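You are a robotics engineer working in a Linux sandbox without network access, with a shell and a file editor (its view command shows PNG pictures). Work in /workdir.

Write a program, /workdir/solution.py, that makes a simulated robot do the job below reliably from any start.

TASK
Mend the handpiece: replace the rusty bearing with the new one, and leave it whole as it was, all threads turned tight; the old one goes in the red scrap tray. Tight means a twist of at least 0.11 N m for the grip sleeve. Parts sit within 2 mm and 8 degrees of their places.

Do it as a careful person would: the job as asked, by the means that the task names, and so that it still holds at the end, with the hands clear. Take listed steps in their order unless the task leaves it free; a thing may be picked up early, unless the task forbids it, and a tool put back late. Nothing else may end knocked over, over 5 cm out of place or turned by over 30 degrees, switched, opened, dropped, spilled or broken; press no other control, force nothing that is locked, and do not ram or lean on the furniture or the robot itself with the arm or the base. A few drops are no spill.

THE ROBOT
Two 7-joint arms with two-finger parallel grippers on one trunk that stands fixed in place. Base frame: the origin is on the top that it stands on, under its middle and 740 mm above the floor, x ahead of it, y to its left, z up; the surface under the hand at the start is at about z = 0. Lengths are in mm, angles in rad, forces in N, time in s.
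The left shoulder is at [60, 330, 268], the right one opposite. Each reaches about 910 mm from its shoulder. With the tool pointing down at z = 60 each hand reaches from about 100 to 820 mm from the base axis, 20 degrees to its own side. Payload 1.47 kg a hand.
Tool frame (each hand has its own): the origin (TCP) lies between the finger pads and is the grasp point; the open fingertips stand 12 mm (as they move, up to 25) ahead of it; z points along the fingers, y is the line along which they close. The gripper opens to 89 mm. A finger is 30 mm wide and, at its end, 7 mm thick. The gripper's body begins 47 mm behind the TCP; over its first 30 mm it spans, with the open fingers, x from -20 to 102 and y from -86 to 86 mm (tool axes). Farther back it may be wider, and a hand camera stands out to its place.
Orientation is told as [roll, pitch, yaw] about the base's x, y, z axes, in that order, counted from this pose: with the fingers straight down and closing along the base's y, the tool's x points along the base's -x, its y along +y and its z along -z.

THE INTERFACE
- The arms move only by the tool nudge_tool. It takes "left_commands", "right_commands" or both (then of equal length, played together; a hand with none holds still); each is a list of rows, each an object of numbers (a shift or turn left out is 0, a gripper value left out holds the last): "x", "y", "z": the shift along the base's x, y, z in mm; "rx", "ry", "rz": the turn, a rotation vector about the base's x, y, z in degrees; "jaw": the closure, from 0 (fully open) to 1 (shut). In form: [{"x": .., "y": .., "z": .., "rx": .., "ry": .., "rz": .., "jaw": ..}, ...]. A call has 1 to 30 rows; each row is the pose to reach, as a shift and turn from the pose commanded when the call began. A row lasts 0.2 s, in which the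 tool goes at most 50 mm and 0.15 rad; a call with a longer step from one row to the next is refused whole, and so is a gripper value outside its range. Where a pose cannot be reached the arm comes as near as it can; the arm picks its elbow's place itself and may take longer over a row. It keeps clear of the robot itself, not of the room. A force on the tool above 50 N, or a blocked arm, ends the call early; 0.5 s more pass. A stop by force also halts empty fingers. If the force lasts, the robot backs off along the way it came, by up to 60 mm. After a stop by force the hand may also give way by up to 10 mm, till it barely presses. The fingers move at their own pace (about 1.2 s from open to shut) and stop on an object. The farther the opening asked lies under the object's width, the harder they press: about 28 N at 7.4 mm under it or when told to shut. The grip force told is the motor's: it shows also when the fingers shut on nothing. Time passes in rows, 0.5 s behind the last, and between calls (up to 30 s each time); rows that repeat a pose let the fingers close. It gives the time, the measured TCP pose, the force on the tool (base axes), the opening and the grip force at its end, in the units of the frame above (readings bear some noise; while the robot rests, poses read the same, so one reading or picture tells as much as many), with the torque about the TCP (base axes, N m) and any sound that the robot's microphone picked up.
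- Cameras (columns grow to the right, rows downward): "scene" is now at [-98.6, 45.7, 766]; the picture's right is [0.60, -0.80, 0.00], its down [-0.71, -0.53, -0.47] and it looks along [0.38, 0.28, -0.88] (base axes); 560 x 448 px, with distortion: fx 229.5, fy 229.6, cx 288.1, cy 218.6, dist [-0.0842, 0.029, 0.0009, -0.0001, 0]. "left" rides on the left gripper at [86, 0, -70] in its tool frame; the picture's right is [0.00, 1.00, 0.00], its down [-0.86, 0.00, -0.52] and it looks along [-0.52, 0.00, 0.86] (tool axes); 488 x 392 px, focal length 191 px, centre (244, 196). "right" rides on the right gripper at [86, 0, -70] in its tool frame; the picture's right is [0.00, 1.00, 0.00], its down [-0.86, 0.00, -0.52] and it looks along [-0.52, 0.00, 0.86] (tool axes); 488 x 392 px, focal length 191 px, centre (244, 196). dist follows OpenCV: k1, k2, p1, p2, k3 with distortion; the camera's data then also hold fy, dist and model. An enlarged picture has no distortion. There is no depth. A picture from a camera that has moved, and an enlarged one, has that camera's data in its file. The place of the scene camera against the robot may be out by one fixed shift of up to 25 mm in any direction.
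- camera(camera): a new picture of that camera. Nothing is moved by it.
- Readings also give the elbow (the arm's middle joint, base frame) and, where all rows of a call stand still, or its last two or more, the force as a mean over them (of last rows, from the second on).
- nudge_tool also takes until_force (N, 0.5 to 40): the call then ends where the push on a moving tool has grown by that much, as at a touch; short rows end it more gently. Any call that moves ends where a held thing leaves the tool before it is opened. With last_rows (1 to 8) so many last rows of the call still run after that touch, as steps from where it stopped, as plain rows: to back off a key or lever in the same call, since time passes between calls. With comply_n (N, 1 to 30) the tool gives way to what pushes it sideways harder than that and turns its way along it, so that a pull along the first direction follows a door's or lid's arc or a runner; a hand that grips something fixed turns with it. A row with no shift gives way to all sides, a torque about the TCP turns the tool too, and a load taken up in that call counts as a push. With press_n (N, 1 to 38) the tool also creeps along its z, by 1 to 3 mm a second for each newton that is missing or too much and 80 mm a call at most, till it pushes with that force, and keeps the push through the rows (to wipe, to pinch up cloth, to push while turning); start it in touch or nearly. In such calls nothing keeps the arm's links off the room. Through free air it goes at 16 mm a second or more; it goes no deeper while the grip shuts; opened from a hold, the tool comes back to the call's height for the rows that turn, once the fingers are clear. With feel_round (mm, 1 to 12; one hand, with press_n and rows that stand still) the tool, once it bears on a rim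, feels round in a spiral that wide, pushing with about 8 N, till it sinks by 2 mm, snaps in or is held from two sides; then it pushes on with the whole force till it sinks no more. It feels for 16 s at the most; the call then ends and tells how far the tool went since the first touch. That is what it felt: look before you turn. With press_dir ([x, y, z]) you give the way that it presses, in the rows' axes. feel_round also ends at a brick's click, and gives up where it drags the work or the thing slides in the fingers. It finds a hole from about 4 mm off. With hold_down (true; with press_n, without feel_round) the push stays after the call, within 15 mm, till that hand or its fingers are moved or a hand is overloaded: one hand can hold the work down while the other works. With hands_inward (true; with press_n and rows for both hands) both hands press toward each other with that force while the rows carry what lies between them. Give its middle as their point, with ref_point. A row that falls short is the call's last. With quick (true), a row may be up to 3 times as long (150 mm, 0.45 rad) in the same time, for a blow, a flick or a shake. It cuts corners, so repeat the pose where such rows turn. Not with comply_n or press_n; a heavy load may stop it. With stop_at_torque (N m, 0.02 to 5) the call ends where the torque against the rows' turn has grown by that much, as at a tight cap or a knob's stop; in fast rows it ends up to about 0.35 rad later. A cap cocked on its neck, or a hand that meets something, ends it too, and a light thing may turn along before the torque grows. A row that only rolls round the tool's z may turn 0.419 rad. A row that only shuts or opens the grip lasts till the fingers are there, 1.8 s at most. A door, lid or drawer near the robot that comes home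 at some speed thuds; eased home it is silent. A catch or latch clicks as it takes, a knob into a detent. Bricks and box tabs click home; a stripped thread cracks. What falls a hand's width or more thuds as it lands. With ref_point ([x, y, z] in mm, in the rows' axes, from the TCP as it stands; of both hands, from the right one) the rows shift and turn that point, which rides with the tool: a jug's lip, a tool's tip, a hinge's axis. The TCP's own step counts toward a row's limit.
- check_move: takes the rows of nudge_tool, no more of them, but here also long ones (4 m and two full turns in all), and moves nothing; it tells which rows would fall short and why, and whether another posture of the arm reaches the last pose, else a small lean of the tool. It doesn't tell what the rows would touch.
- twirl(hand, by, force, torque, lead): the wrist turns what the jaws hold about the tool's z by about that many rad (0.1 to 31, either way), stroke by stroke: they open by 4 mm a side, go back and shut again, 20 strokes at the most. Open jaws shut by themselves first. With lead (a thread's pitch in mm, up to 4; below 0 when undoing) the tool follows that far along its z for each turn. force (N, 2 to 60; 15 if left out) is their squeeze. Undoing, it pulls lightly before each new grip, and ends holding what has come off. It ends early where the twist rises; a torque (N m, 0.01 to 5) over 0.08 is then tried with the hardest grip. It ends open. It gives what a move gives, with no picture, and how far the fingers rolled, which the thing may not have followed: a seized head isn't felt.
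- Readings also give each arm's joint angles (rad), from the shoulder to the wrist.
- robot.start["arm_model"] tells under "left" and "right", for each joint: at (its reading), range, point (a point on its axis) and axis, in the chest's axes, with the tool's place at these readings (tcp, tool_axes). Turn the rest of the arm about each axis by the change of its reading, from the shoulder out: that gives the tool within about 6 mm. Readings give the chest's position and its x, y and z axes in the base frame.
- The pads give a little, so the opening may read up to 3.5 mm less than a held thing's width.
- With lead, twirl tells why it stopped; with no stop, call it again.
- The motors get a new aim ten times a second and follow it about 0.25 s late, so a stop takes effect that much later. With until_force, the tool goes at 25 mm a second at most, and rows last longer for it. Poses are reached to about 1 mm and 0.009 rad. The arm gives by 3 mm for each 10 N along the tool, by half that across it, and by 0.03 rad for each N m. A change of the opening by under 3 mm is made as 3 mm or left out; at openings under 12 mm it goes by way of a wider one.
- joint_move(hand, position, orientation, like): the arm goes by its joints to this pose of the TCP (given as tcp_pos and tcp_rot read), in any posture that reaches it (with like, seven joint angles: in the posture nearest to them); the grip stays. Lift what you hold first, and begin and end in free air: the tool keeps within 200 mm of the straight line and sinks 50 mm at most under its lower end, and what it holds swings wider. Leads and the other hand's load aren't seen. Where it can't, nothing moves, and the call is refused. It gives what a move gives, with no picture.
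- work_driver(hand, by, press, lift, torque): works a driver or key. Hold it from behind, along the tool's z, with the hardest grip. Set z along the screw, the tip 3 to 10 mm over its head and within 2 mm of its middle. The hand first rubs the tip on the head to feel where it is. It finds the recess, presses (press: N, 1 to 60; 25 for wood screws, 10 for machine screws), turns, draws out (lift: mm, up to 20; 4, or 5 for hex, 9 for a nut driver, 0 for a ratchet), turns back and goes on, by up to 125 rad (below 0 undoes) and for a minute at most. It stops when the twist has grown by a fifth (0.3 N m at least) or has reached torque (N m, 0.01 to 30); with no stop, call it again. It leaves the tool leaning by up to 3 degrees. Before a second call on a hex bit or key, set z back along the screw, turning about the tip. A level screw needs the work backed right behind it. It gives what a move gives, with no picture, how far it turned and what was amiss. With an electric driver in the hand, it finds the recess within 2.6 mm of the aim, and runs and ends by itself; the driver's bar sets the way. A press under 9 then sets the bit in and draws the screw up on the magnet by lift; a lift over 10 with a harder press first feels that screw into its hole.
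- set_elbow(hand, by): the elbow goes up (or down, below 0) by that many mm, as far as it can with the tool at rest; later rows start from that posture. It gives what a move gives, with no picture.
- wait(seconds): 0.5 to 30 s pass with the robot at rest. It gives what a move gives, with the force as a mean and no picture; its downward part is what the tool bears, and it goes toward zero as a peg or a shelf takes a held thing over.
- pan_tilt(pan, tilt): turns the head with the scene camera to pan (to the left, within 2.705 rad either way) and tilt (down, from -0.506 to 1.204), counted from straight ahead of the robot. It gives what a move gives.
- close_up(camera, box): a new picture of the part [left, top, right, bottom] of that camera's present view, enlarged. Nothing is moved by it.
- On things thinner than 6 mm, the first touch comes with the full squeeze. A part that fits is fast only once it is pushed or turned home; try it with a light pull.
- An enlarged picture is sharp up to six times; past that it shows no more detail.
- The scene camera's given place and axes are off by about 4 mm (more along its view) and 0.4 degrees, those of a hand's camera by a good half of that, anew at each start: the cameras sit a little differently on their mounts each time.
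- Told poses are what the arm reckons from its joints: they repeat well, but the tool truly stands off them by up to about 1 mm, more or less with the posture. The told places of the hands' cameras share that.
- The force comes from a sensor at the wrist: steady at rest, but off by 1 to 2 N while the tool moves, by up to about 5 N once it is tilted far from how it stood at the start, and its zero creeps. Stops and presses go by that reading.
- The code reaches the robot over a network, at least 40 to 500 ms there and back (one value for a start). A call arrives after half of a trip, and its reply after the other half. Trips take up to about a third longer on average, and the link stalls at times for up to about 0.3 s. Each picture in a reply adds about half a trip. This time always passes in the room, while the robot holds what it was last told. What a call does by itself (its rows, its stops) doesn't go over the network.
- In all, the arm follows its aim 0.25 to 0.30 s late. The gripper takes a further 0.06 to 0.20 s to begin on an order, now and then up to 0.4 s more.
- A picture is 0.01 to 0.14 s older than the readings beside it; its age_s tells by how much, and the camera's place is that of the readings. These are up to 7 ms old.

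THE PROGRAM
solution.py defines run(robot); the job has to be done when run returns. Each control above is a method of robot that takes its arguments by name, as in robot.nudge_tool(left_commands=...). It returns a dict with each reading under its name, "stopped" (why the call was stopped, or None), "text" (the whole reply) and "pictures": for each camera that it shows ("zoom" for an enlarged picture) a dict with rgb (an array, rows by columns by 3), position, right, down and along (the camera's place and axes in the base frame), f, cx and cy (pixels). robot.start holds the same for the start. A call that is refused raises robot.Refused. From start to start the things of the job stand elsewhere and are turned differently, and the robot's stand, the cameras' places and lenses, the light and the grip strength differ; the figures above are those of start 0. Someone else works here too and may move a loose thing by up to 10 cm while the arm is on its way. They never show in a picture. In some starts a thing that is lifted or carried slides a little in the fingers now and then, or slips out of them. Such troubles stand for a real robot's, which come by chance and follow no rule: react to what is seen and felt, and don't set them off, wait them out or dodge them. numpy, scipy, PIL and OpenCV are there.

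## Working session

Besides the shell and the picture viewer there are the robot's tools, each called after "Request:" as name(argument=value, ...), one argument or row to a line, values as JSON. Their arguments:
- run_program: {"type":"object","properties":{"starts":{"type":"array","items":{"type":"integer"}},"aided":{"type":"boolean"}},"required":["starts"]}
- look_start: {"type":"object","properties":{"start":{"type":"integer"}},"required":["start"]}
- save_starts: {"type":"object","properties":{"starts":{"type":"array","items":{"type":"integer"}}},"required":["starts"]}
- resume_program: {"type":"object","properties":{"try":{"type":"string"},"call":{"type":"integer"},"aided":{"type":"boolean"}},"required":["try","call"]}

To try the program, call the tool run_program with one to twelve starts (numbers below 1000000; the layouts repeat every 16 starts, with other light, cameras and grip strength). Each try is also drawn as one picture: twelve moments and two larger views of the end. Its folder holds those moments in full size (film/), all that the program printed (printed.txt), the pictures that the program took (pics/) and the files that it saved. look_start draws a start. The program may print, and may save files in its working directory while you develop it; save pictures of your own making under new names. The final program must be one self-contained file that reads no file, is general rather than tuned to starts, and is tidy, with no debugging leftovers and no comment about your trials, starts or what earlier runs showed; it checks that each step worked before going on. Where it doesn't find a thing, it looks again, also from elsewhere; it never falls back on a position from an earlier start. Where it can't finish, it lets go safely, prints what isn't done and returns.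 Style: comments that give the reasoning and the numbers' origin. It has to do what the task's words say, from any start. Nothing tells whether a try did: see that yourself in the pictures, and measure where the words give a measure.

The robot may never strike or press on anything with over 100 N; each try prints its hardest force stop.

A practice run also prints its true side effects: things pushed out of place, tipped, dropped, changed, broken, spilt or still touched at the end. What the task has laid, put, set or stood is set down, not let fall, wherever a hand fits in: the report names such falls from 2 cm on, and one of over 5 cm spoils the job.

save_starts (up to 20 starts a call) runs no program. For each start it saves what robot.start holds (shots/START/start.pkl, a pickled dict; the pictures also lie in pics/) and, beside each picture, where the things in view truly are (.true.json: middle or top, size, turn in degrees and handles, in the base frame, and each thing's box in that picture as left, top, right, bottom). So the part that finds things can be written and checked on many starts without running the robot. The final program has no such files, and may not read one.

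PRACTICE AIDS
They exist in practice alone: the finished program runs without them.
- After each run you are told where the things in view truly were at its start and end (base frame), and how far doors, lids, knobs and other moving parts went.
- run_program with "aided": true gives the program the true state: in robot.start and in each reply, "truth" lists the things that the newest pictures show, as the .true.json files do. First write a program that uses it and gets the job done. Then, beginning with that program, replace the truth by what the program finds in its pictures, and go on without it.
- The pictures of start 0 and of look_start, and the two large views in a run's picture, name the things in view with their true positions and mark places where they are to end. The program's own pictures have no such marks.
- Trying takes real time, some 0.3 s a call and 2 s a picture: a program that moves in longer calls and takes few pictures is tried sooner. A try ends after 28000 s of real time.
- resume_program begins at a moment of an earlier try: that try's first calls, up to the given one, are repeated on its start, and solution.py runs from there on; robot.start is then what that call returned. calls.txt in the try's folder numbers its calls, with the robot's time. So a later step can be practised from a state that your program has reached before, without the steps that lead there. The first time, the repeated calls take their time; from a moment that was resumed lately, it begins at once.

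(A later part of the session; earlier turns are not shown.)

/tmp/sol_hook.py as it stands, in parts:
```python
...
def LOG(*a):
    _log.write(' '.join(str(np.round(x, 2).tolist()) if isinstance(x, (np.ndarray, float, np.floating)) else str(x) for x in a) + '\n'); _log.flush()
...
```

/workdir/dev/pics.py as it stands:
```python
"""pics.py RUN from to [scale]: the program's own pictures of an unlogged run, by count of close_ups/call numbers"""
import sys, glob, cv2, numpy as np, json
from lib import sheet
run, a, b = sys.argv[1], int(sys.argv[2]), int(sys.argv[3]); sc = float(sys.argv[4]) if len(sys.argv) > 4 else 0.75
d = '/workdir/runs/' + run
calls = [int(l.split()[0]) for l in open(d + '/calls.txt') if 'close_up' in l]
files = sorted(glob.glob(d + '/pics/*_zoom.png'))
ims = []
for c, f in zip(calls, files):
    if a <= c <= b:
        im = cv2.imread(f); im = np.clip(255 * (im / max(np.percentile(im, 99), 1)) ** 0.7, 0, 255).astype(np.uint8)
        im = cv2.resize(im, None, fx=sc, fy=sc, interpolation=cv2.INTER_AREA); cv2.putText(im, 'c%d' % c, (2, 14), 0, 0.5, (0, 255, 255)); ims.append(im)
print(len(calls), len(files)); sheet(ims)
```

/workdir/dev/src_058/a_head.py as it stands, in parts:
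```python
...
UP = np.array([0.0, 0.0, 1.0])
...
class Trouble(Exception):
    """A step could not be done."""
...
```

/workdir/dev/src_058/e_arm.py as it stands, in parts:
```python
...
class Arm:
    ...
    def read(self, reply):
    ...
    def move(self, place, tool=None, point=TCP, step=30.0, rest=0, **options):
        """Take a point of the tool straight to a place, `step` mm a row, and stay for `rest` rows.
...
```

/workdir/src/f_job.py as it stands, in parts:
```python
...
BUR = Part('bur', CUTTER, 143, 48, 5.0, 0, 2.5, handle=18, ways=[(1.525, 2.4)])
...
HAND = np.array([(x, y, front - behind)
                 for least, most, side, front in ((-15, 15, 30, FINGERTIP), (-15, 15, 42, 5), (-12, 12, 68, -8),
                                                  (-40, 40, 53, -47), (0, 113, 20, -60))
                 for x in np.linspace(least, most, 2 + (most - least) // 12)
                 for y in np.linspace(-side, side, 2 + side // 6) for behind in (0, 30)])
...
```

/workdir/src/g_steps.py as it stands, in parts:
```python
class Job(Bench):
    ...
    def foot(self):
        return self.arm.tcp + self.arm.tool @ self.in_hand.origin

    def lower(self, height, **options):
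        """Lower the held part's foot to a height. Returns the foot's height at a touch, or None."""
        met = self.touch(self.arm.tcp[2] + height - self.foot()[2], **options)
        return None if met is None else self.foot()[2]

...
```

```bash
cd /workdir && cp dev/final_052.py solution.py && diff dev/final_052.py dev/final_058.py; grep -n "def set_down" -A26 src/g_steps.py; grep -n "def put_on" -A22 src/g_steps.py
```

```text
129a130
> TIP = Turned([(0, 0.9), (0.3, 1.175), (7, 1.175)], 0, [(0.3, 1.175)])    # the end of the bur's shank
176a178,182
>     def blueness(self, points):
>         """Log B/R of the colours at points."""
>         colours = np.log(sample(self.tone, self.project(points)[None])[0])
>         return 2 * (colours[:, 2] - colours[:, 0])    # twice, as the tone is a square root
> 
560c566
<     def settle(self, place, tool=None, point=TCP):
---
>     def settle(self, place, tool=None, point=TCP, **options):
564c570
<             if not self.move(place, tool, point, rest=1):
---
>             if not self.move(place, tool, point, rest=1, **options):
643c649
<     def __init__(self, name, shape, seat, lead, width, rests=0, handle=0, ways=None):
---
>     def __init__(self, name, shape, seat, lead, width, rests=0, slack=1.0, handle=0, ways=None):
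648a655
>         self.slack = slack      # how far off a picture may put its height there
658,662c665,667
<             bands = []
<             for view in views:
<                 colours = np.log(sample(view.tone, view.project(pose(np.outer(np.arange(-14, 12), UP)))[None])[0])
<                 blue = 2 * (colours[:, 2] - colours[:, 0])    # log B/R along it; the band is 5 to 7 mm past the middle
<                 bands.append(blue[18:23].max() - max(np.median(blue[:14]), blue[-1]))
---
>             # The band is 5 to 7 mm past the middle.
>             blues = [view.blueness(pose(np.outer(np.arange(-14, 12), UP))) for view in views]
>             bands = [blue[18:23].max() - max(np.median(blue[:14]), blue[-1]) for blue in blues]
668,670c673,675
< BUR = Part('bur', CUTTER, 143, 48, 5.0, handle=18, ways=[(1.525, 2.4)])
< CAP = Part('dust cap', NOSE, 151, 25.5, 12.6, 1, ways=[(0, 5), (math.pi / 2, 6.4), (2.2, 6.8), (math.pi, 5)])
< SLEEVE = Part('grip sleeve', TUBE, 86, 36, 23.2, 3, handle=4, ways=[(0, 32), (1.62, 11.3)])
---
> BUR = Part('bur', CUTTER, 143, 48, 5.0, 0, 2.5, handle=18, ways=[(1.525, 2.4)])
> CAP = Part('dust cap', NOSE, 151, 25.5, 12.6, 1, 1.5, ways=[(0, 5), (math.pi / 2, 6.4), (2.2, 6.8), (math.pi, 5)])
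> SLEEVE = Part('grip sleeve', TUBE, 86, 36, 23.2, 3, 1.5, handle=4, ways=[(0, 32), (1.62, 11.3)])
675a681
> BAND, HEAD = 31.0, 44.0    # how far the bur's blue band and the widest place of its head are from its tip
1011,1012c1017
<         found = max(fits, key=lambda pose: pose.match)
<         return found
---
>         return max(fits, key=lambda pose: pose.match)
1123c1128
<             raise Trouble('the fingers closed to %.1f mm on the %s' % (width, part.name))
---
>             raise self.barring('the fingers closed to %.1f mm on the %s' % (width, part.name))
1142a1148,1154
>     def held_pose(self):
>         return Pose(self.foot(), self.arm.tool @ self.in_hand.axes)
> 
>     def note_held(self, pose):
>         arm = self.arm
>         self.in_hand = Pose((pose.origin - arm.tcp) @ arm.tool, arm.tool.T @ pose.axes)
> 
1145,1152c1157,1189
<         arm, part = self.arm, self.held
<         view = arm.look(arm.tcp + arm.tool @ self.in_hand(part.shape.height / 2 * UP), 0.45 * part.shape.height + 13)
<         pads = min(part.lead - 15, part.shape.height / 2 + 20) * UP
<         span = 12 if part.long else 9    # from 4 mm up to as far down as it can go without falling
<         guess = Pose(view.tcp + view.tool @ self.in_hand(pads - (span - 4) * UP), view.tool @ self.in_hand.axes)
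<         found = fit(view, [(part.shape, -pads)], guess, [0, 0.6, span, 0.015, 0, 0])
<         if found.match > 0.35:
<             self.in_hand.origin = (found(-pads) - view.tcp) @ view.tool
---
>         part = self.held
>         view = self.arm.look(self.held_pose()(part.shape.height / 2 * UP), 0.45 * part.shape.height + 13)
>         pose = self.held_pose()
>         if part is BUR:
>             # The pads' edges look like its shank, so go by the blue band, on the side that faces the camera.
>             slides = np.arange(-8, 22, 0.25)
>             blue = view.blueness(pose(np.outer(BAND - slides, UP)) + TIP.radius * unit(at(view.eye - pose.origin, 0)))
>             blue = np.convolve(blue - np.median(blue), np.hanning(9) / 4, 'same')
>             slide = slides[blue.argmax()]
>             # Deep between the pads the band may be too dark to show. Up to 2 mm come of how the bur leaned.
>             if blue.max() > 0.3 and abs(slide) > 2.2:
>                 self.note_held(Pose(pose(-slide * UP), pose.axes))
>         else:
>             pads = min(part.lead - 15, part.shape.height / 2 + 20) * UP
>             span = 12 if part.long else 9    # from 4 mm up to as far down as it can go without falling
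>             guess = Pose(pose(pads - (span - 4) * UP), pose.axes)
>             found = fit(view, [(part.shape, -pads)], guess, [0, 0.6, span, 0.015, 0, 0])
>             if found.match > 0.35:
>                 self.note_held(Pose(found(-pads), pose.axes))
> 
>     def straighten(self, tool):
>         """The bur swivels in the fingers on its round head, and more so when it is pushed aslant.
>         Look where its tip is, and return the tool's axes that hold it upright."""
>         # Its bright steel mirrors the bench, so hold it where the dark sleeve is behind it.
>         sight, behind = tool @ (self.arm.lens - self.in_hand.origin), at(self.axis, SLEEVE.seat + 26)
>         self.carry_to(behind + sight * (SPINDLE_TOP + 15 - behind[2]) / sight[2], tool)
>         view = self.arm.look(self.foot(), 10)
>         pose = self.held_pose()
>         found = fit(view, alone(TIP), pose, [4, 4, 0, 0, 0, 0])
>         if found.match > 0.65:
>             shift = (found.origin - pose.origin) @ pose.axes
>             self.note_held(pose.moved(np.r_[shift, np.cross(shift, UP) / HEAD]))
>         return turn(np.cross(tool @ self.in_hand.axes[:, 2], UP)) @ tool
1160c1197
<         self.arm.settle(foot, tool, self.in_hand.origin)
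---
>         self.arm.settle(foot, tool, self.in_hand.origin, step=4, until_force=6)
1171,1172c1208,1211
<         """Lower the held part 5 mm into or over a mouth. From its rim, try again a little aside."""
<         for radius, angle in [(0, 0)] + [(1, k * 1.05) for k in range(6)] + [(2, k * 0.63) for k in range(10)]:
---
>         """Lower the held part 5 mm into or over a mouth. From its rim, look anew and try again, then a little aside."""
>         for radius, angle in [(0, 0)] * 2 + [(1, k * 1.05) for k in range(6)] + [(2, k * 0.63) for k in range(10)]:
>             if self.held is BUR and mouth[2] == SPINDLE_TOP and lean_of(tool) > -STEEP:
>                 tool = self.straighten(tool)
1179c1218,1220
<             self.arm.move(self.arm.aim + 4 * UP, loaded=True)
---
>             if self.held is BUR:    # it creeps up in the fingers with each push, and the rim tells how far
>                 self.note_held(Pose(at(self.foot(), mouth[2]), self.held_pose().axes))
>             self.arm.move(self.arm.aim + 16 * UP, step=8, loaded=True)
1217c1258
<         if abs(foot - part.seat) < 1.2:
---
>         if abs(foot - part.seat) < part.slack + 0.2:
1308a1350,1353
>         sunk = part.seat - self.foot()[2]
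>         if sunk > 3 or (part is BUR and sunk < -4):
>             raise Trouble('the %s has gone beside the spindle' % part.name)
>         self.release()
1312c1357
<         """Take the held part down the spindle as far as it goes by the grip alone, and let it go."""
---
>         """Take the held part down the spindle as far as it goes by the grip alone."""
1322,1324c1367,1368
<         if part is BUR:
<             self.ease(-3, 8)
<         self.release()
---
>         if part is BUR:    # till it bottoms in the spindle
>             self.ease(min(goal - 5 - self.foot()[2], -1), 8)
1332c1376
<             if foot < part.seat + part.rests + (1.5 if part.rests else 1.0):
---
>             if foot < part.seat + part.rests + part.slack:
1335a1380
>             self.release()
1419c1464,1465
<         if self.arm.strain(at(place, BOARD_TOP + BUR.lead), tool) > 10:
---
>         goal = at(place, BOARD_TOP + BUR.lead)
>         if self.room(goal, tool, self.obstacles(goal)) < -8 and lean_of(self.stance(goal)) > lean_of(tool) + 0.02:
1426c1472
<         self.feel_in(at(place, BLOCK_TOP - 2), tool, 2.5, 0)
---
>         self.feel_in(at(place, BLOCK_TOP), tool, 2.0, 0)    # the funnel catches a tip that is up to 1.6 mm off
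1548c1594,1595
<                 return self.mounted.append(part)
---
>                 self.mounted.append(part)
>                 return
1576c1623,1624
<                 return self.rise()
---
>                 self.rise()
>                 return
1615a1664,1665
>                 if self.held in self.mounted:
>                     self.release()
379:    def set_down(self, place, tool):
380-        """Lower the held part onto the ground at a place, and let it go."""
381-        part = self.held
382-        self.descend(place + 30 * UP - tool @ self.in_hand.origin, tool)
383-        if self.laying is None:
384-            self.see_held()
385-        self.carry_to(at(place, max(self.foot()[2] - 8, place[2] + 12)), tool)
386-        # A bearing is held above the fingertips, which then touch first.
387-        tips = self.foot()[2] - (self.arm.tcp + HAND @ tool.T)[:, 2].min()
388-        ground = place[2] + max(tips, 0)
389-        met = self.lower(ground - 6, step=1.0)
390-        LOG('set down', part.name, met, ground)
391-        if met is None or met > ground + 8:
392-            raise Trouble('the %s did not meet its ground' % part.name)
393-        if tips > -0.5:
394-            self.arm.move(self.arm.aim + 1.0 * UP)
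395-        self.release()
396-        self.parked[part] = place
397-
398-    def park(self, spot, tool):
399-        """Put the held part on a spot of the bench."""
400-        self.carry_over(spot, tool)
401-        try:
402-            self.set_down(spot, tool)
403-        except Trouble:
404-            self.avoid(spot)
405-            raise
279:    def put_on(self, part):
280-        """Thread the held part over the spindle's top, or the bur into it, and let it go there."""
281-        tool = self.work_tool(self.held_lean())
282-        self.carry_over(self.axis, tool)
283-        self.see_held()
284-        self.carry_to(at(self.axis, SPINDLE_TOP + 15), tool)
285-        if self.held_lean() > -STEEP:    # from a level hand, the part hides the spindle
286-            self.see_axis()
287-        # The chamfers catch a part that is up to 0.9 mm off. A bearing is a tight fit from the start.
288-        self.feel_in(at(self.axis, SPINDLE_TOP), tool, 1.0, 15 if part is NEW else 8)
289-        self.push_down(part)
290-        sunk = part.seat - self.foot()[2]
291-        if sunk > 3 or (part is BUR and sunk < -4):
292-            raise Trouble('the %s has gone beside the spindle' % part.name)
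293-        self.release()
294-        self.mounted.append(part)
295-
296-    def push_down(self, part):
297-        """Take the held part down the spindle as far as it goes by the grip alone."""
298-        goal = part.seat + part.rests
299-        if part is NEW:
300-            # A leaning hand only starts the bearing; it is wrung home with an upright one.
301-            self.ease(-3 if self.held_lean() > 0.02 else goal - 1 - self.foot()[2], 17, wring=0.6)
```

```bash
cd /workdir && cat > /tmp/e.py <<'EOF'
def rep(path, old, new):
    s = open(path).read()
    assert s.count(old) == 1, (path, old, s.count(old))
    open(path, 'w').write(s.replace(old, new))
G = 'src/g_steps.py'
rep(G, """        sunk = part.seat - self.foot()[2]
        if sunk > 3 or (part is BUR and sunk < -4):
            raise Trouble('the %s has gone beside the spindle' % part.name)
""", """        if part is BUR and not -3 < self.foot()[2] - BUR.seat < 4:    # only in the spindle does it bottom there
            raise Trouble('the bur has gone beside the spindle')
""")
rep(G, """        # A bearing is held above the fingertips, which then touch first.
        tips = self.foot()[2] - (self.arm.tcp + HAND @ tool.T)[:, 2].min()
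        ground = place[2] + max(tips, 0)
        met = self.lower(ground - 6, step=1.0)
        LOG('set down', part.name, met, ground)
        if met is None or met > ground + 8:
            raise Trouble('the %s did not meet its ground' % part.name)
        if tips > -0.5:
            self.arm.move(self.arm.aim + 1.0 * UP)
""", """        # Wherever the part sits in the fingers, the ground is met when the fingertips get there at the latest.
        # This is the foot's height then; a bearing is held above the fingertips, so they touch first.
        on_tips = place[2] + self.foot()[2] - (self.arm.tcp + HAND @ tool.T)[:, 2].min()
        met = self.lower(on_tips - 6, step=1.0)
        LOG('set down', part.name, met, place[2], on_tips)
        if met is None or met > max(place[2], on_tips) + 8:
            raise Trouble('the %s did not meet its ground' % part.name)
        if met < on_tips + 1.5:    # so that the fingertips don't scrape as they open
            self.arm.move(self.arm.aim + 1.0 * UP)
""")
EOF
./py /tmp/e.py; grep -h "^set down" runs/05[3-9]*/log.txt runs/04[89]*/log.txt runs/05[01]*/log.txt 2>/dev/null | awk '{n=NF; name=$3; d=$(n-1)-$n; print name, int(d*2+(d>0?0.5:-0.5))/2, ($n>0.6?"tips":"foot")}' | sort | uniq -c | head -60
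```

```text
      1 bur 0 foot
      2 bur 1 foot
      8 collar -0.5 foot
      1 collar -0.5 tips
      2 collar -1 foot
      1 collar -1.5 foot
     11 collar 0 foot
      1 collar 0 tips
      3 collar 0.5 foot
      1 collar 0.5 tips
      1 collar 1 tips
      2 collar 1.5 tips
      1 collar 2.5 tips
      1 collar 3.5 tips
      5 dust -0.5 foot
     18 dust 0 foot
      3 dust 0 tips
      7 dust 0.5 foot
      1 dust 0.5 tips
      9 grip -0.5 foot
      2 grip -1 foot
      1 grip -1.5 foot
     16 grip 0 foot
      4 grip 0.5 foot
      1 new -0.5 foot
      1 new 0 tips
      2 rusty -0.5 tips
     21 rusty 0 tips
      7 rusty 0.5 tips
```

```bash
cd /workdir && ./py dev/final.py && diff dev/final_058.py solution.py; cp solution.py dev/final_063.py; rm -rf dev/src_063; cp -r src dev/src_063; awk '{ if (length($0) > 120) print FNR": "length($0) }' solution.py; ./py -c "import ast;ast.parse(open('solution.py').read());print('ok')"
```

```text
unused edges eye
once __call__
1704 lines
1350,1352c1350,1351
<         sunk = part.seat - self.foot()[2]
<         if sunk > 3 or (part is BUR and sunk < -4):
<             raise Trouble('the %s has gone beside the spindle' % part.name)
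---
>         if part is BUR and not -3 < self.foot()[2] - BUR.seat < 4:    # only in the spindle does it bottom there
>             raise Trouble('the bur has gone beside the spindle')
1441,1445c1440,1444
<         # A bearing is held above the fingertips, which then touch first.
<         tips = self.foot()[2] - (self.arm.tcp + HAND @ tool.T)[:, 2].min()
<         ground = place[2] + max(tips, 0)
<         met = self.lower(ground - 6, step=1.0)
<         if met is None or met > ground + 8:
---
>         # Wherever the part sits in the fingers, the ground is met when the fingertips get there at the latest.
>         # This is the foot's height then; a bearing is held above the fingertips, so they touch first.
>         on_tips = place[2] + self.foot()[2] - (self.arm.tcp + HAND @ tool.T)[:, 2].min()
>         met = self.lower(on_tips - 6, step=1.0)
>         if met is None or met > max(place[2], on_tips) + 8:
1447c1446
<         if tips > -0.5:
---
>         if met < on_tips + 1.5:    # so that the fingertips don't scrape as they open
ok
```

Request:
run_program(
  starts=[104,105,106,107,108,109,110,111,112,113,114,115],
  aided=false,
)

```text
start 104: the program ran to its end; ended at 896 s after 462 calls; force stops 0; side effects: none; picture: runs/063_start104/film.png
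truly, at the start (base frame, mm): new bearing middle [211.0, 295.0, 21.0], turned -84.0 degrees; trimming bur middle [265.0, 172.0, 169.0], turned -90.0 degrees; grip sleeve middle [265.0, 172.0, 118.0], turned -90.0 degrees; dust cap middle [265.0, 172.0, 156.0], turned -90.0 degrees; scrap top [302.0, 82.0, 4.0], turned -132.0 degrees; red scrap tray middle [302.0, 82.0, 10.0], turned -132.0 degrees; yellow lower cast middle [249.0, -57.0, 17.0], turned -90.0 degrees; handpiece leaflet middle [584.0, 172.0, 133.0], turned -90.0 degrees; upper articulator frame middle [403.0, -100.0, 10.0], turned -90.0 degrees; black mounting plate middle [250.0, -152.0, 7.0], turned -90.0 degrees
truly, at the end (base frame, mm): trimming bur middle [265.0, 172.0, 169.0], turned -59.0 degrees; grip sleeve middle [265.0, 172.0, 118.0], turned -98.0 degrees; dust cap middle [265.0, 172.0, 156.0], turned 108.0 degrees; scrap top [302.0, 82.0, 4.0], turned -132.0 degrees; red scrap tray middle [302.0, 82.0, 10.0], turned -132.0 degrees; parts board middle [229.0, 275.0, 13.0], turned -84.0 degrees; handpiece leaflet middle [584.0, 172.0, 133.0], turned -90.0 degrees
Done: the new bearing is in, the handpiece is whole and tight, the old bearing is in the tray.

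start 105: the program ran to its end; ended at 985 s after 510 calls; force stops 0; side effects: none; picture: runs/063_start105/film.png
truly, at the start (base frame, mm): trimming bur middle [165.0, 172.0, 169.0], turned -90.0 degrees; grip sleeve middle [165.0, 172.0, 118.0], turned -90.0 degrees; dust cap middle [165.0, 172.0, 156.0], turned -90.0 degrees; scrap top [223.0, 96.0, 4.0], turned -143.0 degrees; handpiece leaflet middle [507.0, 167.0, 133.0], turned -90.0 degrees; red scrap tray middle [223.0, 96.0, 10.0], turned -143.0 degrees; upper articulator frame middle [303.0, -100.0, 10.0], turned -90.0 degrees; yellow lower cast middle [149.0, -57.0, 17.0], turned -90.0 degrees; black mounting plate middle [150.0, -152.0, 7.0], turned -90.0 degrees
truly, at the end (base frame, mm): trimming bur middle [165.0, 172.0, 169.0], turned -124.0 degrees; grip sleeve middle [165.0, 172.0, 118.0], turned -91.0 degrees; dust cap middle [165.0, 172.0, 156.0], turned 55.0 degrees; scrap top [223.0, 96.0, 4.0], turned -143.0 degrees; red scrap tray middle [223.0, 96.0, 10.0], turned -143.0 degrees; parts board middle [69.0, 180.0, 13.0], turned -84.0 degrees; guide pin middle [314.0, -554.0, 61.0], turned -90.0 degrees; plaster mould middle [155.0, -651.0, 14.0], turned -90.0 degrees; gold flask bottom middle [155.0, -773.0, 17.0], turned -90.0 degrees; yellow lower cast middle [149.0, -57.0, 17.0], turned -90.0 degrees
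Done: the new bearing is in, the handpiece is whole and tight, the old bearing is in the tray.

start 106: the program ran to its end; ended at 1020 s after 453 calls; force stops 0; side effects: none; picture: runs/063_start106/film.png
truly, at the start (base frame, mm): trimming bur middle [265.0, 222.0, 169.0], turned -90.0 degrees; grip sleeve middle [265.0, 222.0, 118.0], turned -90.0 degrees; dust cap middle [265.0, 222.0, 156.0], turned -90.0 degrees; scrap top [180.0, 204.0, 4.0], turned -161.0 degrees; yellow lower cast middle [249.0, -7.0, 17.0], turned -90.0 degrees
truly, at the end (base frame, mm): trimming bur middle [265.0, 222.0, 169.0], turned -92.0 degrees; grip sleeve middle [265.0, 222.0, 118.0], turned -84.0 degrees; dust cap middle [265.0, 222.0, 156.0], turned -95.0 degrees; rusty bearing middle [180.0, 203.0, 7.0], turned -114.0 degrees; scrap top [180.0, 204.0, 4.0], turned -161.0 degrees; red scrap tray middle [180.0, 204.0, 10.0], turned -161.0 degrees; parts board middle [336.0, 357.0, 13.0], turned -88.0 degrees; handpiece leaflet middle [584.0, 222.0, 133.0], turned -90.0 degrees
Done: the new bearing is in, the handpiece is whole and tight, the old bearing is in the tray.

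start 107: the program ran to its end; ended at 974 s after 512 calls; force stops 0; side effects: none; picture: runs/063_start107/film.png
truly, at the start (base frame, mm): trimming bur middle [265.0, 172.0, 169.0], turned -90.0 degrees; grip sleeve middle [265.0, 172.0, 118.0], turned -90.0 degrees; dust cap middle [265.0, 172.0, 156.0], turned -90.0 degrees; scrap top [228.0, 82.0, 4.0], turned 140.0 degrees; yellow lower cast middle [249.0, -57.0, 17.0], turned -90.0 degrees; red scrap tray middle [228.0, 82.0, 10.0], turned 140.0 degrees; handpiece leaflet middle [584.0, 172.0, 133.0], turned -90.0 degrees; parts board middle [347.0, 210.0, 13.0], turned -64.0 degrees; upper articulator frame middle [403.0, -100.0, 10.0], turned -90.0 degrees
truly, at the end (base frame, mm): trimming bur middle [265.0, 172.0, 169.0], turned -124.0 degrees; grip sleeve middle [265.0, 172.0, 118.0], turned -118.0 degrees; dust cap middle [265.0, 172.0, 156.0], turned 70.0 degrees; scrap top [228.0, 82.0, 4.0], turned 140.0 degrees; parts board middle [347.0, 210.0, 13.0], turned -64.0 degrees; red scrap tray middle [228.0, 82.0, 10.0], turned 140.0 degrees; handpiece leaflet middle [584.0, 172.0, 133.0], turned -90.0 degrees
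Done: the new bearing is in, the handpiece is whole and tight, the old bearing is in the tray.

start 108: the program ran to its end; ended at 909 s after 472 calls; force stops 0; side effects: none; picture: runs/063_start108/film.png
truly, at the start (base frame, mm): trimming bur middle [265.0, 172.0, 169.0], turned -90.0 degrees; grip sleeve middle [265.0, 172.0, 118.0], turned -90.0 degrees; dust cap middle [265.0, 172.0, 156.0], turned -90.0 degrees; scrap top [265.0, 59.0, 4.0], turned -90.0 degrees; red scrap tray middle [265.0, 59.0, 10.0], turned -90.0 degrees; yellow lower cast middle [249.0, -57.0, 17.0], turned -90.0 degrees; upper articulator frame middle [403.0, -100.0, 10.0], turned -90.0 degrees; handpiece leaflet middle [584.0, 172.0, 133.0], turned -90.0 degrees
truly, at the end (base frame, mm): trimming bur middle [265.0, 172.0, 169.0], turned -98.0 degrees; grip sleeve middle [265.0, 172.0, 118.0], turned 5.0 degrees; dust cap middle [265.0, 172.0, 156.0], turned -89.0 degrees; scrap top [265.0, 59.0, 4.0], turned -90.0 degrees; red scrap tray middle [265.0, 59.0, 10.0], turned -90.0 degrees; parts board middle [375.0, 222.0, 13.0], turned -85.0 degrees; handpiece leaflet middle [584.0, 172.0, 133.0], turned -90.0 degrees
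Done: the new bearing is in, the handpiece is whole and tight, the old bearing is in the tray.

start 109: the program ran to its end; ended at 868 s after 442 calls; force stops 0; side effects: none; picture: runs/063_start109/film.png
truly, at the start (base frame, mm): new bearing middle [300.0, 362.0, 21.0], turned -105.0 degrees; trimming bur middle [265.0, 222.0, 169.0], turned -90.0 degrees; grip sleeve middle [265.0, 222.0, 118.0], turned -90.0 degrees; dust cap middle [265.0, 222.0, 156.0], turned -90.0 degrees; scrap top [351.0, 201.0, 4.0], turned -133.0 degrees; yellow lower cast middle [249.0, -7.0, 17.0], turned -90.0 degrees; upper articulator frame middle [403.0, -50.0, 10.0], turned -90.0 degrees; red scrap tray middle [351.0, 201.0, 10.0], turned -133.0 degrees; black mounting plate middle [250.0, -102.0, 7.0], turned -90.0 degrees; parts board middle [310.0, 336.0, 13.0], turned -105.0 degrees; handpiece leaflet middle [584.0, 222.0, 133.0], turned -90.0 degrees
truly, at the end (base frame, mm): new bearing middle [265.0, 222.0, 127.0], turned -66.0 degrees; trimming bur middle [265.0, 222.0, 169.0], turned -93.0 degrees; grip sleeve middle [265.0, 222.0, 118.0], turned 33.0 degrees; dust cap middle [265.0, 222.0, 156.0], turned -98.0 degrees; scrap top [351.0, 201.0, 4.0], turned -133.0 degrees; red scrap tray middle [351.0, 201.0, 10.0], turned -133.0 degrees; parts board middle [310.0, 337.0, 13.0], turned -104.0 degrees; handpiece leaflet middle [584.0, 222.0, 133.0], turned -90.0 degrees
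Done: the new bearing is in, the handpiece is whole and tight, the old bearing is in the tray.

start 110: the program ran to its end; ended at 923 s after 454 calls; force stops 0; side effects: none; picture: runs/063_start110/film.png
truly, at the start (base frame, mm): new bearing middle [234.0, 321.0, 21.0], turned -109.0 degrees; trimming bur middle [265.0, 172.0, 169.0], turned -90.0 degrees; grip sleeve middle [265.0, 172.0, 118.0], turned -90.0 degrees; dust cap middle [265.0, 172.0, 156.0], turned -90.0 degrees; scrap top [199.0, 114.0, 4.0], turned -81.0 degrees
truly, at the end (base frame, mm): new bearing middle [265.0, 172.0, 127.0], turned -146.0 degrees; trimming bur middle [265.0, 172.0, 169.0], turned -105.0 degrees; grip sleeve middle [265.0, 172.0, 118.0], turned -90.0 degrees; dust cap middle [265.0, 172.0, 156.0], turned -90.0 degrees; scrap top [199.0, 114.0, 4.0], turned -81.0 degrees; red scrap tray middle [199.0, 114.0, 10.0], turned -81.0 degrees; parts board middle [242.0, 294.0, 13.0], turned -110.0 degrees; handpiece leaflet middle [584.0, 172.0, 133.0], turned -90.0 degrees
Done: the new bearing is in, the handpiece is whole and tight, the old bearing is in the tray.

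start 111: the program ran to its end; ended at 958 s after 494 calls; force stops 0; side effects: none; picture: runs/063_start111/film.png
truly, at the start (base frame, mm): new bearing middle [191.0, 319.0, 21.0], turned -93.0 degrees; trimming bur middle [265.0, 172.0, 169.0], turned -90.0 degrees; grip sleeve middle [265.0, 172.0, 118.0], turned -90.0 degrees; dust cap middle [265.0, 172.0, 156.0], turned -90.0 degrees; scrap top [351.0, 194.0, 4.0], turned -9.0 degrees; yellow lower cast middle [249.0, -57.0, 17.0], turned -90.0 degrees
truly, at the end (base frame, mm): new bearing middle [265.0, 172.0, 127.0], turned -110.0 degrees; trimming bur middle [265.0, 172.0, 169.0], turned -108.0 degrees; grip sleeve middle [265.0, 172.0, 118.0], turned -98.0 degrees; dust cap middle [265.0, 172.0, 156.0], turned -88.0 degrees; scrap top [351.0, 194.0, 4.0], turned -9.0 degrees; red scrap tray middle [351.0, 194.0, 10.0], turned -9.0 degrees; parts board middle [206.0, 296.0, 13.0], turned -93.0 degrees; handpiece leaflet middle [584.0, 172.0, 133.0], turned -90.0 degrees
Done: the new bearing is in, the handpiece is whole and tight, the old bearing is in the tray.

start 112: the program ran to its end; ended at 978 s after 471 calls; force stops 0; side effects: none; picture: runs/063_start112/film.png
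truly, at the start (base frame, mm): new bearing middle [158.0, 237.0, 21.0], turned -82.0 degrees; trimming bur middle [265.0, 172.0, 169.0], turned -90.0 degrees; grip sleeve middle [265.0, 172.0, 118.0], turned -90.0 degrees; dust cap middle [265.0, 172.0, 156.0], turned -90.0 degrees; scrap top [225.0, 88.0, 4.0], turned -18.0 degrees; yellow lower cast middle [249.0, -57.0, 17.0], turned -90.0 degrees; red scrap tray middle [225.0, 88.0, 10.0], turned -18.0 degrees; upper articulator frame middle [403.0, -100.0, 10.0], turned -90.0 degrees; handpiece leaflet middle [584.0, 172.0, 133.0], turned -90.0 degrees; black mounting plate middle [250.0, -152.0, 7.0], turned -90.0 degrees; parts board middle [177.0, 218.0, 13.0], turned -82.0 degrees
truly, at the end (base frame, mm): new bearing middle [265.0, 172.0, 127.0], turned -73.0 degrees; trimming bur middle [265.0, 172.0, 169.0], turned -39.0 degrees; grip sleeve middle [265.0, 172.0, 118.0], turned -125.0 degrees; dust cap middle [265.0, 172.0, 156.0], turned -88.0 degrees; scrap top [225.0, 88.0, 4.0], turned -18.0 degrees; red scrap tray middle [225.0, 88.0, 10.0], turned -18.0 degrees; parts board middle [177.0, 217.0, 13.0], turned -81.0 degrees; handpiece leaflet middle [584.0, 172.0, 133.0], turned -90.0 degrees; yellow lower cast middle [249.0, -57.0, 17.0], turned -90.0 degrees
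Done: the new bearing is in, the handpiece is whole and tight, the old bearing is in the tray.

start 113: the program ran to its end; ended at 985 s after 499 calls; force stops 0; side effects: none; picture: runs/063_start113/film.png
truly, at the start (base frame, mm): new bearing middle [214.0, 293.0, 21.0], turned -110.0 degrees; trimming bur middle [265.0, 172.0, 169.0], turned -90.0 degrees; grip sleeve middle [265.0, 172.0, 118.0], turned -90.0 degrees; dust cap middle [265.0, 172.0, 156.0], turned -90.0 degrees; scrap top [187.0, 152.0, 4.0], turned -180.0 degrees; yellow lower cast middle [249.0, -57.0, 17.0], turned -90.0 degrees; handpiece leaflet middle [586.0, 171.0, 133.0], turned -90.0 degrees; red scrap tray middle [187.0, 152.0, 10.0], turned -180.0 degrees; upper articulator frame middle [403.0, -100.0, 10.0], turned -90.0 degrees; parts board middle [221.0, 266.0, 13.0], turned -110.0 degrees
truly, at the end (base frame, mm): new bearing middle [265.0, 172.0, 127.0], turned -115.0 degrees; trimming bur middle [265.0, 172.0, 169.0], turned -97.0 degrees; grip sleeve middle [265.0, 172.0, 118.0], turned -82.0 degrees; dust cap middle [265.0, 172.0, 156.0], turned 68.0 degrees; rusty bearing middle [189.0, 151.0, 7.0], turned -66.0 degrees; scrap top [187.0, 152.0, 4.0], turned -180.0 degrees; red scrap tray middle [187.0, 152.0, 10.0], turned -180.0 degrees; parts board middle [221.0, 266.0, 13.0], turned -111.0 degrees; handpiece leaflet middle [586.0, 171.0, 133.0], turned -90.0 degrees
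Done: the new bearing is in, the handpiece is whole and tight, the old bearing is in the tray.

start 114: the program ran to its end; ended at 1564 s after 736 calls; force stops 0; side effects: none; picture: runs/063_start114/film.png
truly, at the start (base frame, mm): new bearing middle [291.0, 329.0, 21.0], turned -75.0 degrees; trimming bur middle [265.0, 172.0, 169.0], turned -90.0 degrees; grip sleeve middle [265.0, 172.0, 118.0], turned -90.0 degrees; dust cap middle [265.0, 172.0, 156.0], turned -90.0 degrees; scrap top [350.0, 180.0, 4.0], turned -91.0 degrees; handpiece leaflet middle [584.0, 172.0, 133.0], turned -90.0 degrees; upper articulator frame middle [403.0, -100.0, 10.0], turned -90.0 degrees; parts board middle [312.0, 312.0, 13.0], turned -75.0 degrees
truly, at the end (base frame, mm): new bearing middle [265.0, 172.0, 127.0], turned -94.0 degrees; trimming bur middle [265.0, 172.0, 169.0], turned -105.0 degrees; grip sleeve middle [265.0, 172.0, 118.0], turned -93.0 degrees; dust cap middle [265.0, 172.0, 156.0], turned 46.0 degrees; scrap top [350.0, 180.0, 4.0], turned -91.0 degrees; red scrap tray middle [350.0, 180.0, 10.0], turned -91.0 degrees; parts board middle [310.0, 312.0, 13.0], turned -75.0 degrees; handpiece leaflet middle [584.0, 172.0, 133.0], turned -90.0 degrees
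Done: the new bearing is in, the handpiece is whole and tight, the old bearing is in the tray.

start 115: the program ran to its end; ended at 1266 s after 606 calls; force stops 0; side effects: none; picture: runs/063_start115/film.png
truly, at the start (base frame, mm): new bearing middle [284.0, 269.0, 21.0], turned -53.0 degrees; trimming bur middle [265.0, 172.0, 169.0], turned -90.0 degrees; grip sleeve middle [265.0, 172.0, 118.0], turned -90.0 degrees; dust cap middle [265.0, 172.0, 156.0], turned -90.0 degrees; scrap top [196.0, 107.0, 4.0], turned 47.0 degrees; handpiece leaflet middle [584.0, 172.0, 133.0], turned -90.0 degrees; upper articulator frame middle [403.0, -100.0, 10.0], turned -90.0 degrees; yellow lower cast middle [249.0, -57.0, 17.0], turned -90.0 degrees; red scrap tray middle [196.0, 107.0, 10.0], turned 47.0 degrees; black mounting plate middle [250.0, -152.0, 7.0], turned -90.0 degrees
truly, at the end (base frame, mm): trimming bur middle [265.0, 172.0, 169.0], turned -105.0 degrees; grip sleeve middle [265.0, 172.0, 118.0], turned -70.0 degrees; dust cap middle [265.0, 172.0, 156.0], turned 70.0 degrees; scrap top [196.0, 107.0, 4.0], turned 47.0 degrees; red scrap tray middle [196.0, 107.0, 10.0], turned 47.0 degrees; parts board middle [310.0, 261.0, 13.0], turned -53.0 degrees; handpiece leaflet middle [584.0, 172.0, 133.0], turned -90.0 degrees
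Done: the new bearing is in, the handpiece is whole and tight, the old bearing is in the tray.
```

```bash
cd /workdir && cmp solution.py dev/final_063.py && echo same && cat > /tmp/ends.py <<'EOF'
import sys; sys.path.insert(0, '/workdir/dev')
import glob, cv2, numpy as np
# last program picture (bur seated) and the picture of the old bearing in the tray, for each try
rows = []
for s in range(104, 116):
    d = '/workdir/runs/063_start%d' % s
    files = sorted(glob.glob(d + '/pics/*_zoom.png'))
    def red(f):
        im = cv2.resize(cv2.imread(f), (60, 48)).astype(float)
        return np.mean((im[..., 2] > 1.35 * im[..., 1]) & (im[..., 2] > 1.35 * im[..., 0]))
    tray = [f for f in files if red(f) > 0.45][-1]
    ims = []
    for f in (files[-1], tray):
        im = cv2.imread(f); im = np.clip(255 * (im / max(np.percentile(im, 99), 1)) ** 0.7, 0, 255).astype(np.uint8)
        im = cv2.resize(im, (293, 235), interpolation=cv2.INTER_AREA); cv2.putText(im, str(s), (2, 14), 0, 0.5, (0, 255, 255)); ims.append(im)
    rows.append(np.vstack(ims))
cv2.imwrite('/workdir/pics/ends.png', np.vstack([np.hstack(rows[:6]), np.hstack(rows[6:])]))
EOF
./py /tmp/ends.py; ./py dev/pics.py 063_start114 0 9999 0.28 && cp pics/m.png pics/m114.png; ./py dev/pics.py 063_start115 0 9999 0.32 && cp pics/m.png pics/m115.png; cat runs/063_start1*/printed.txt | sort | uniq -c
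```

```text
same
145 145
107 107
     12 Done: the new bearing is in, the handpiece is whole and tight, the old bearing is in the tray.
```

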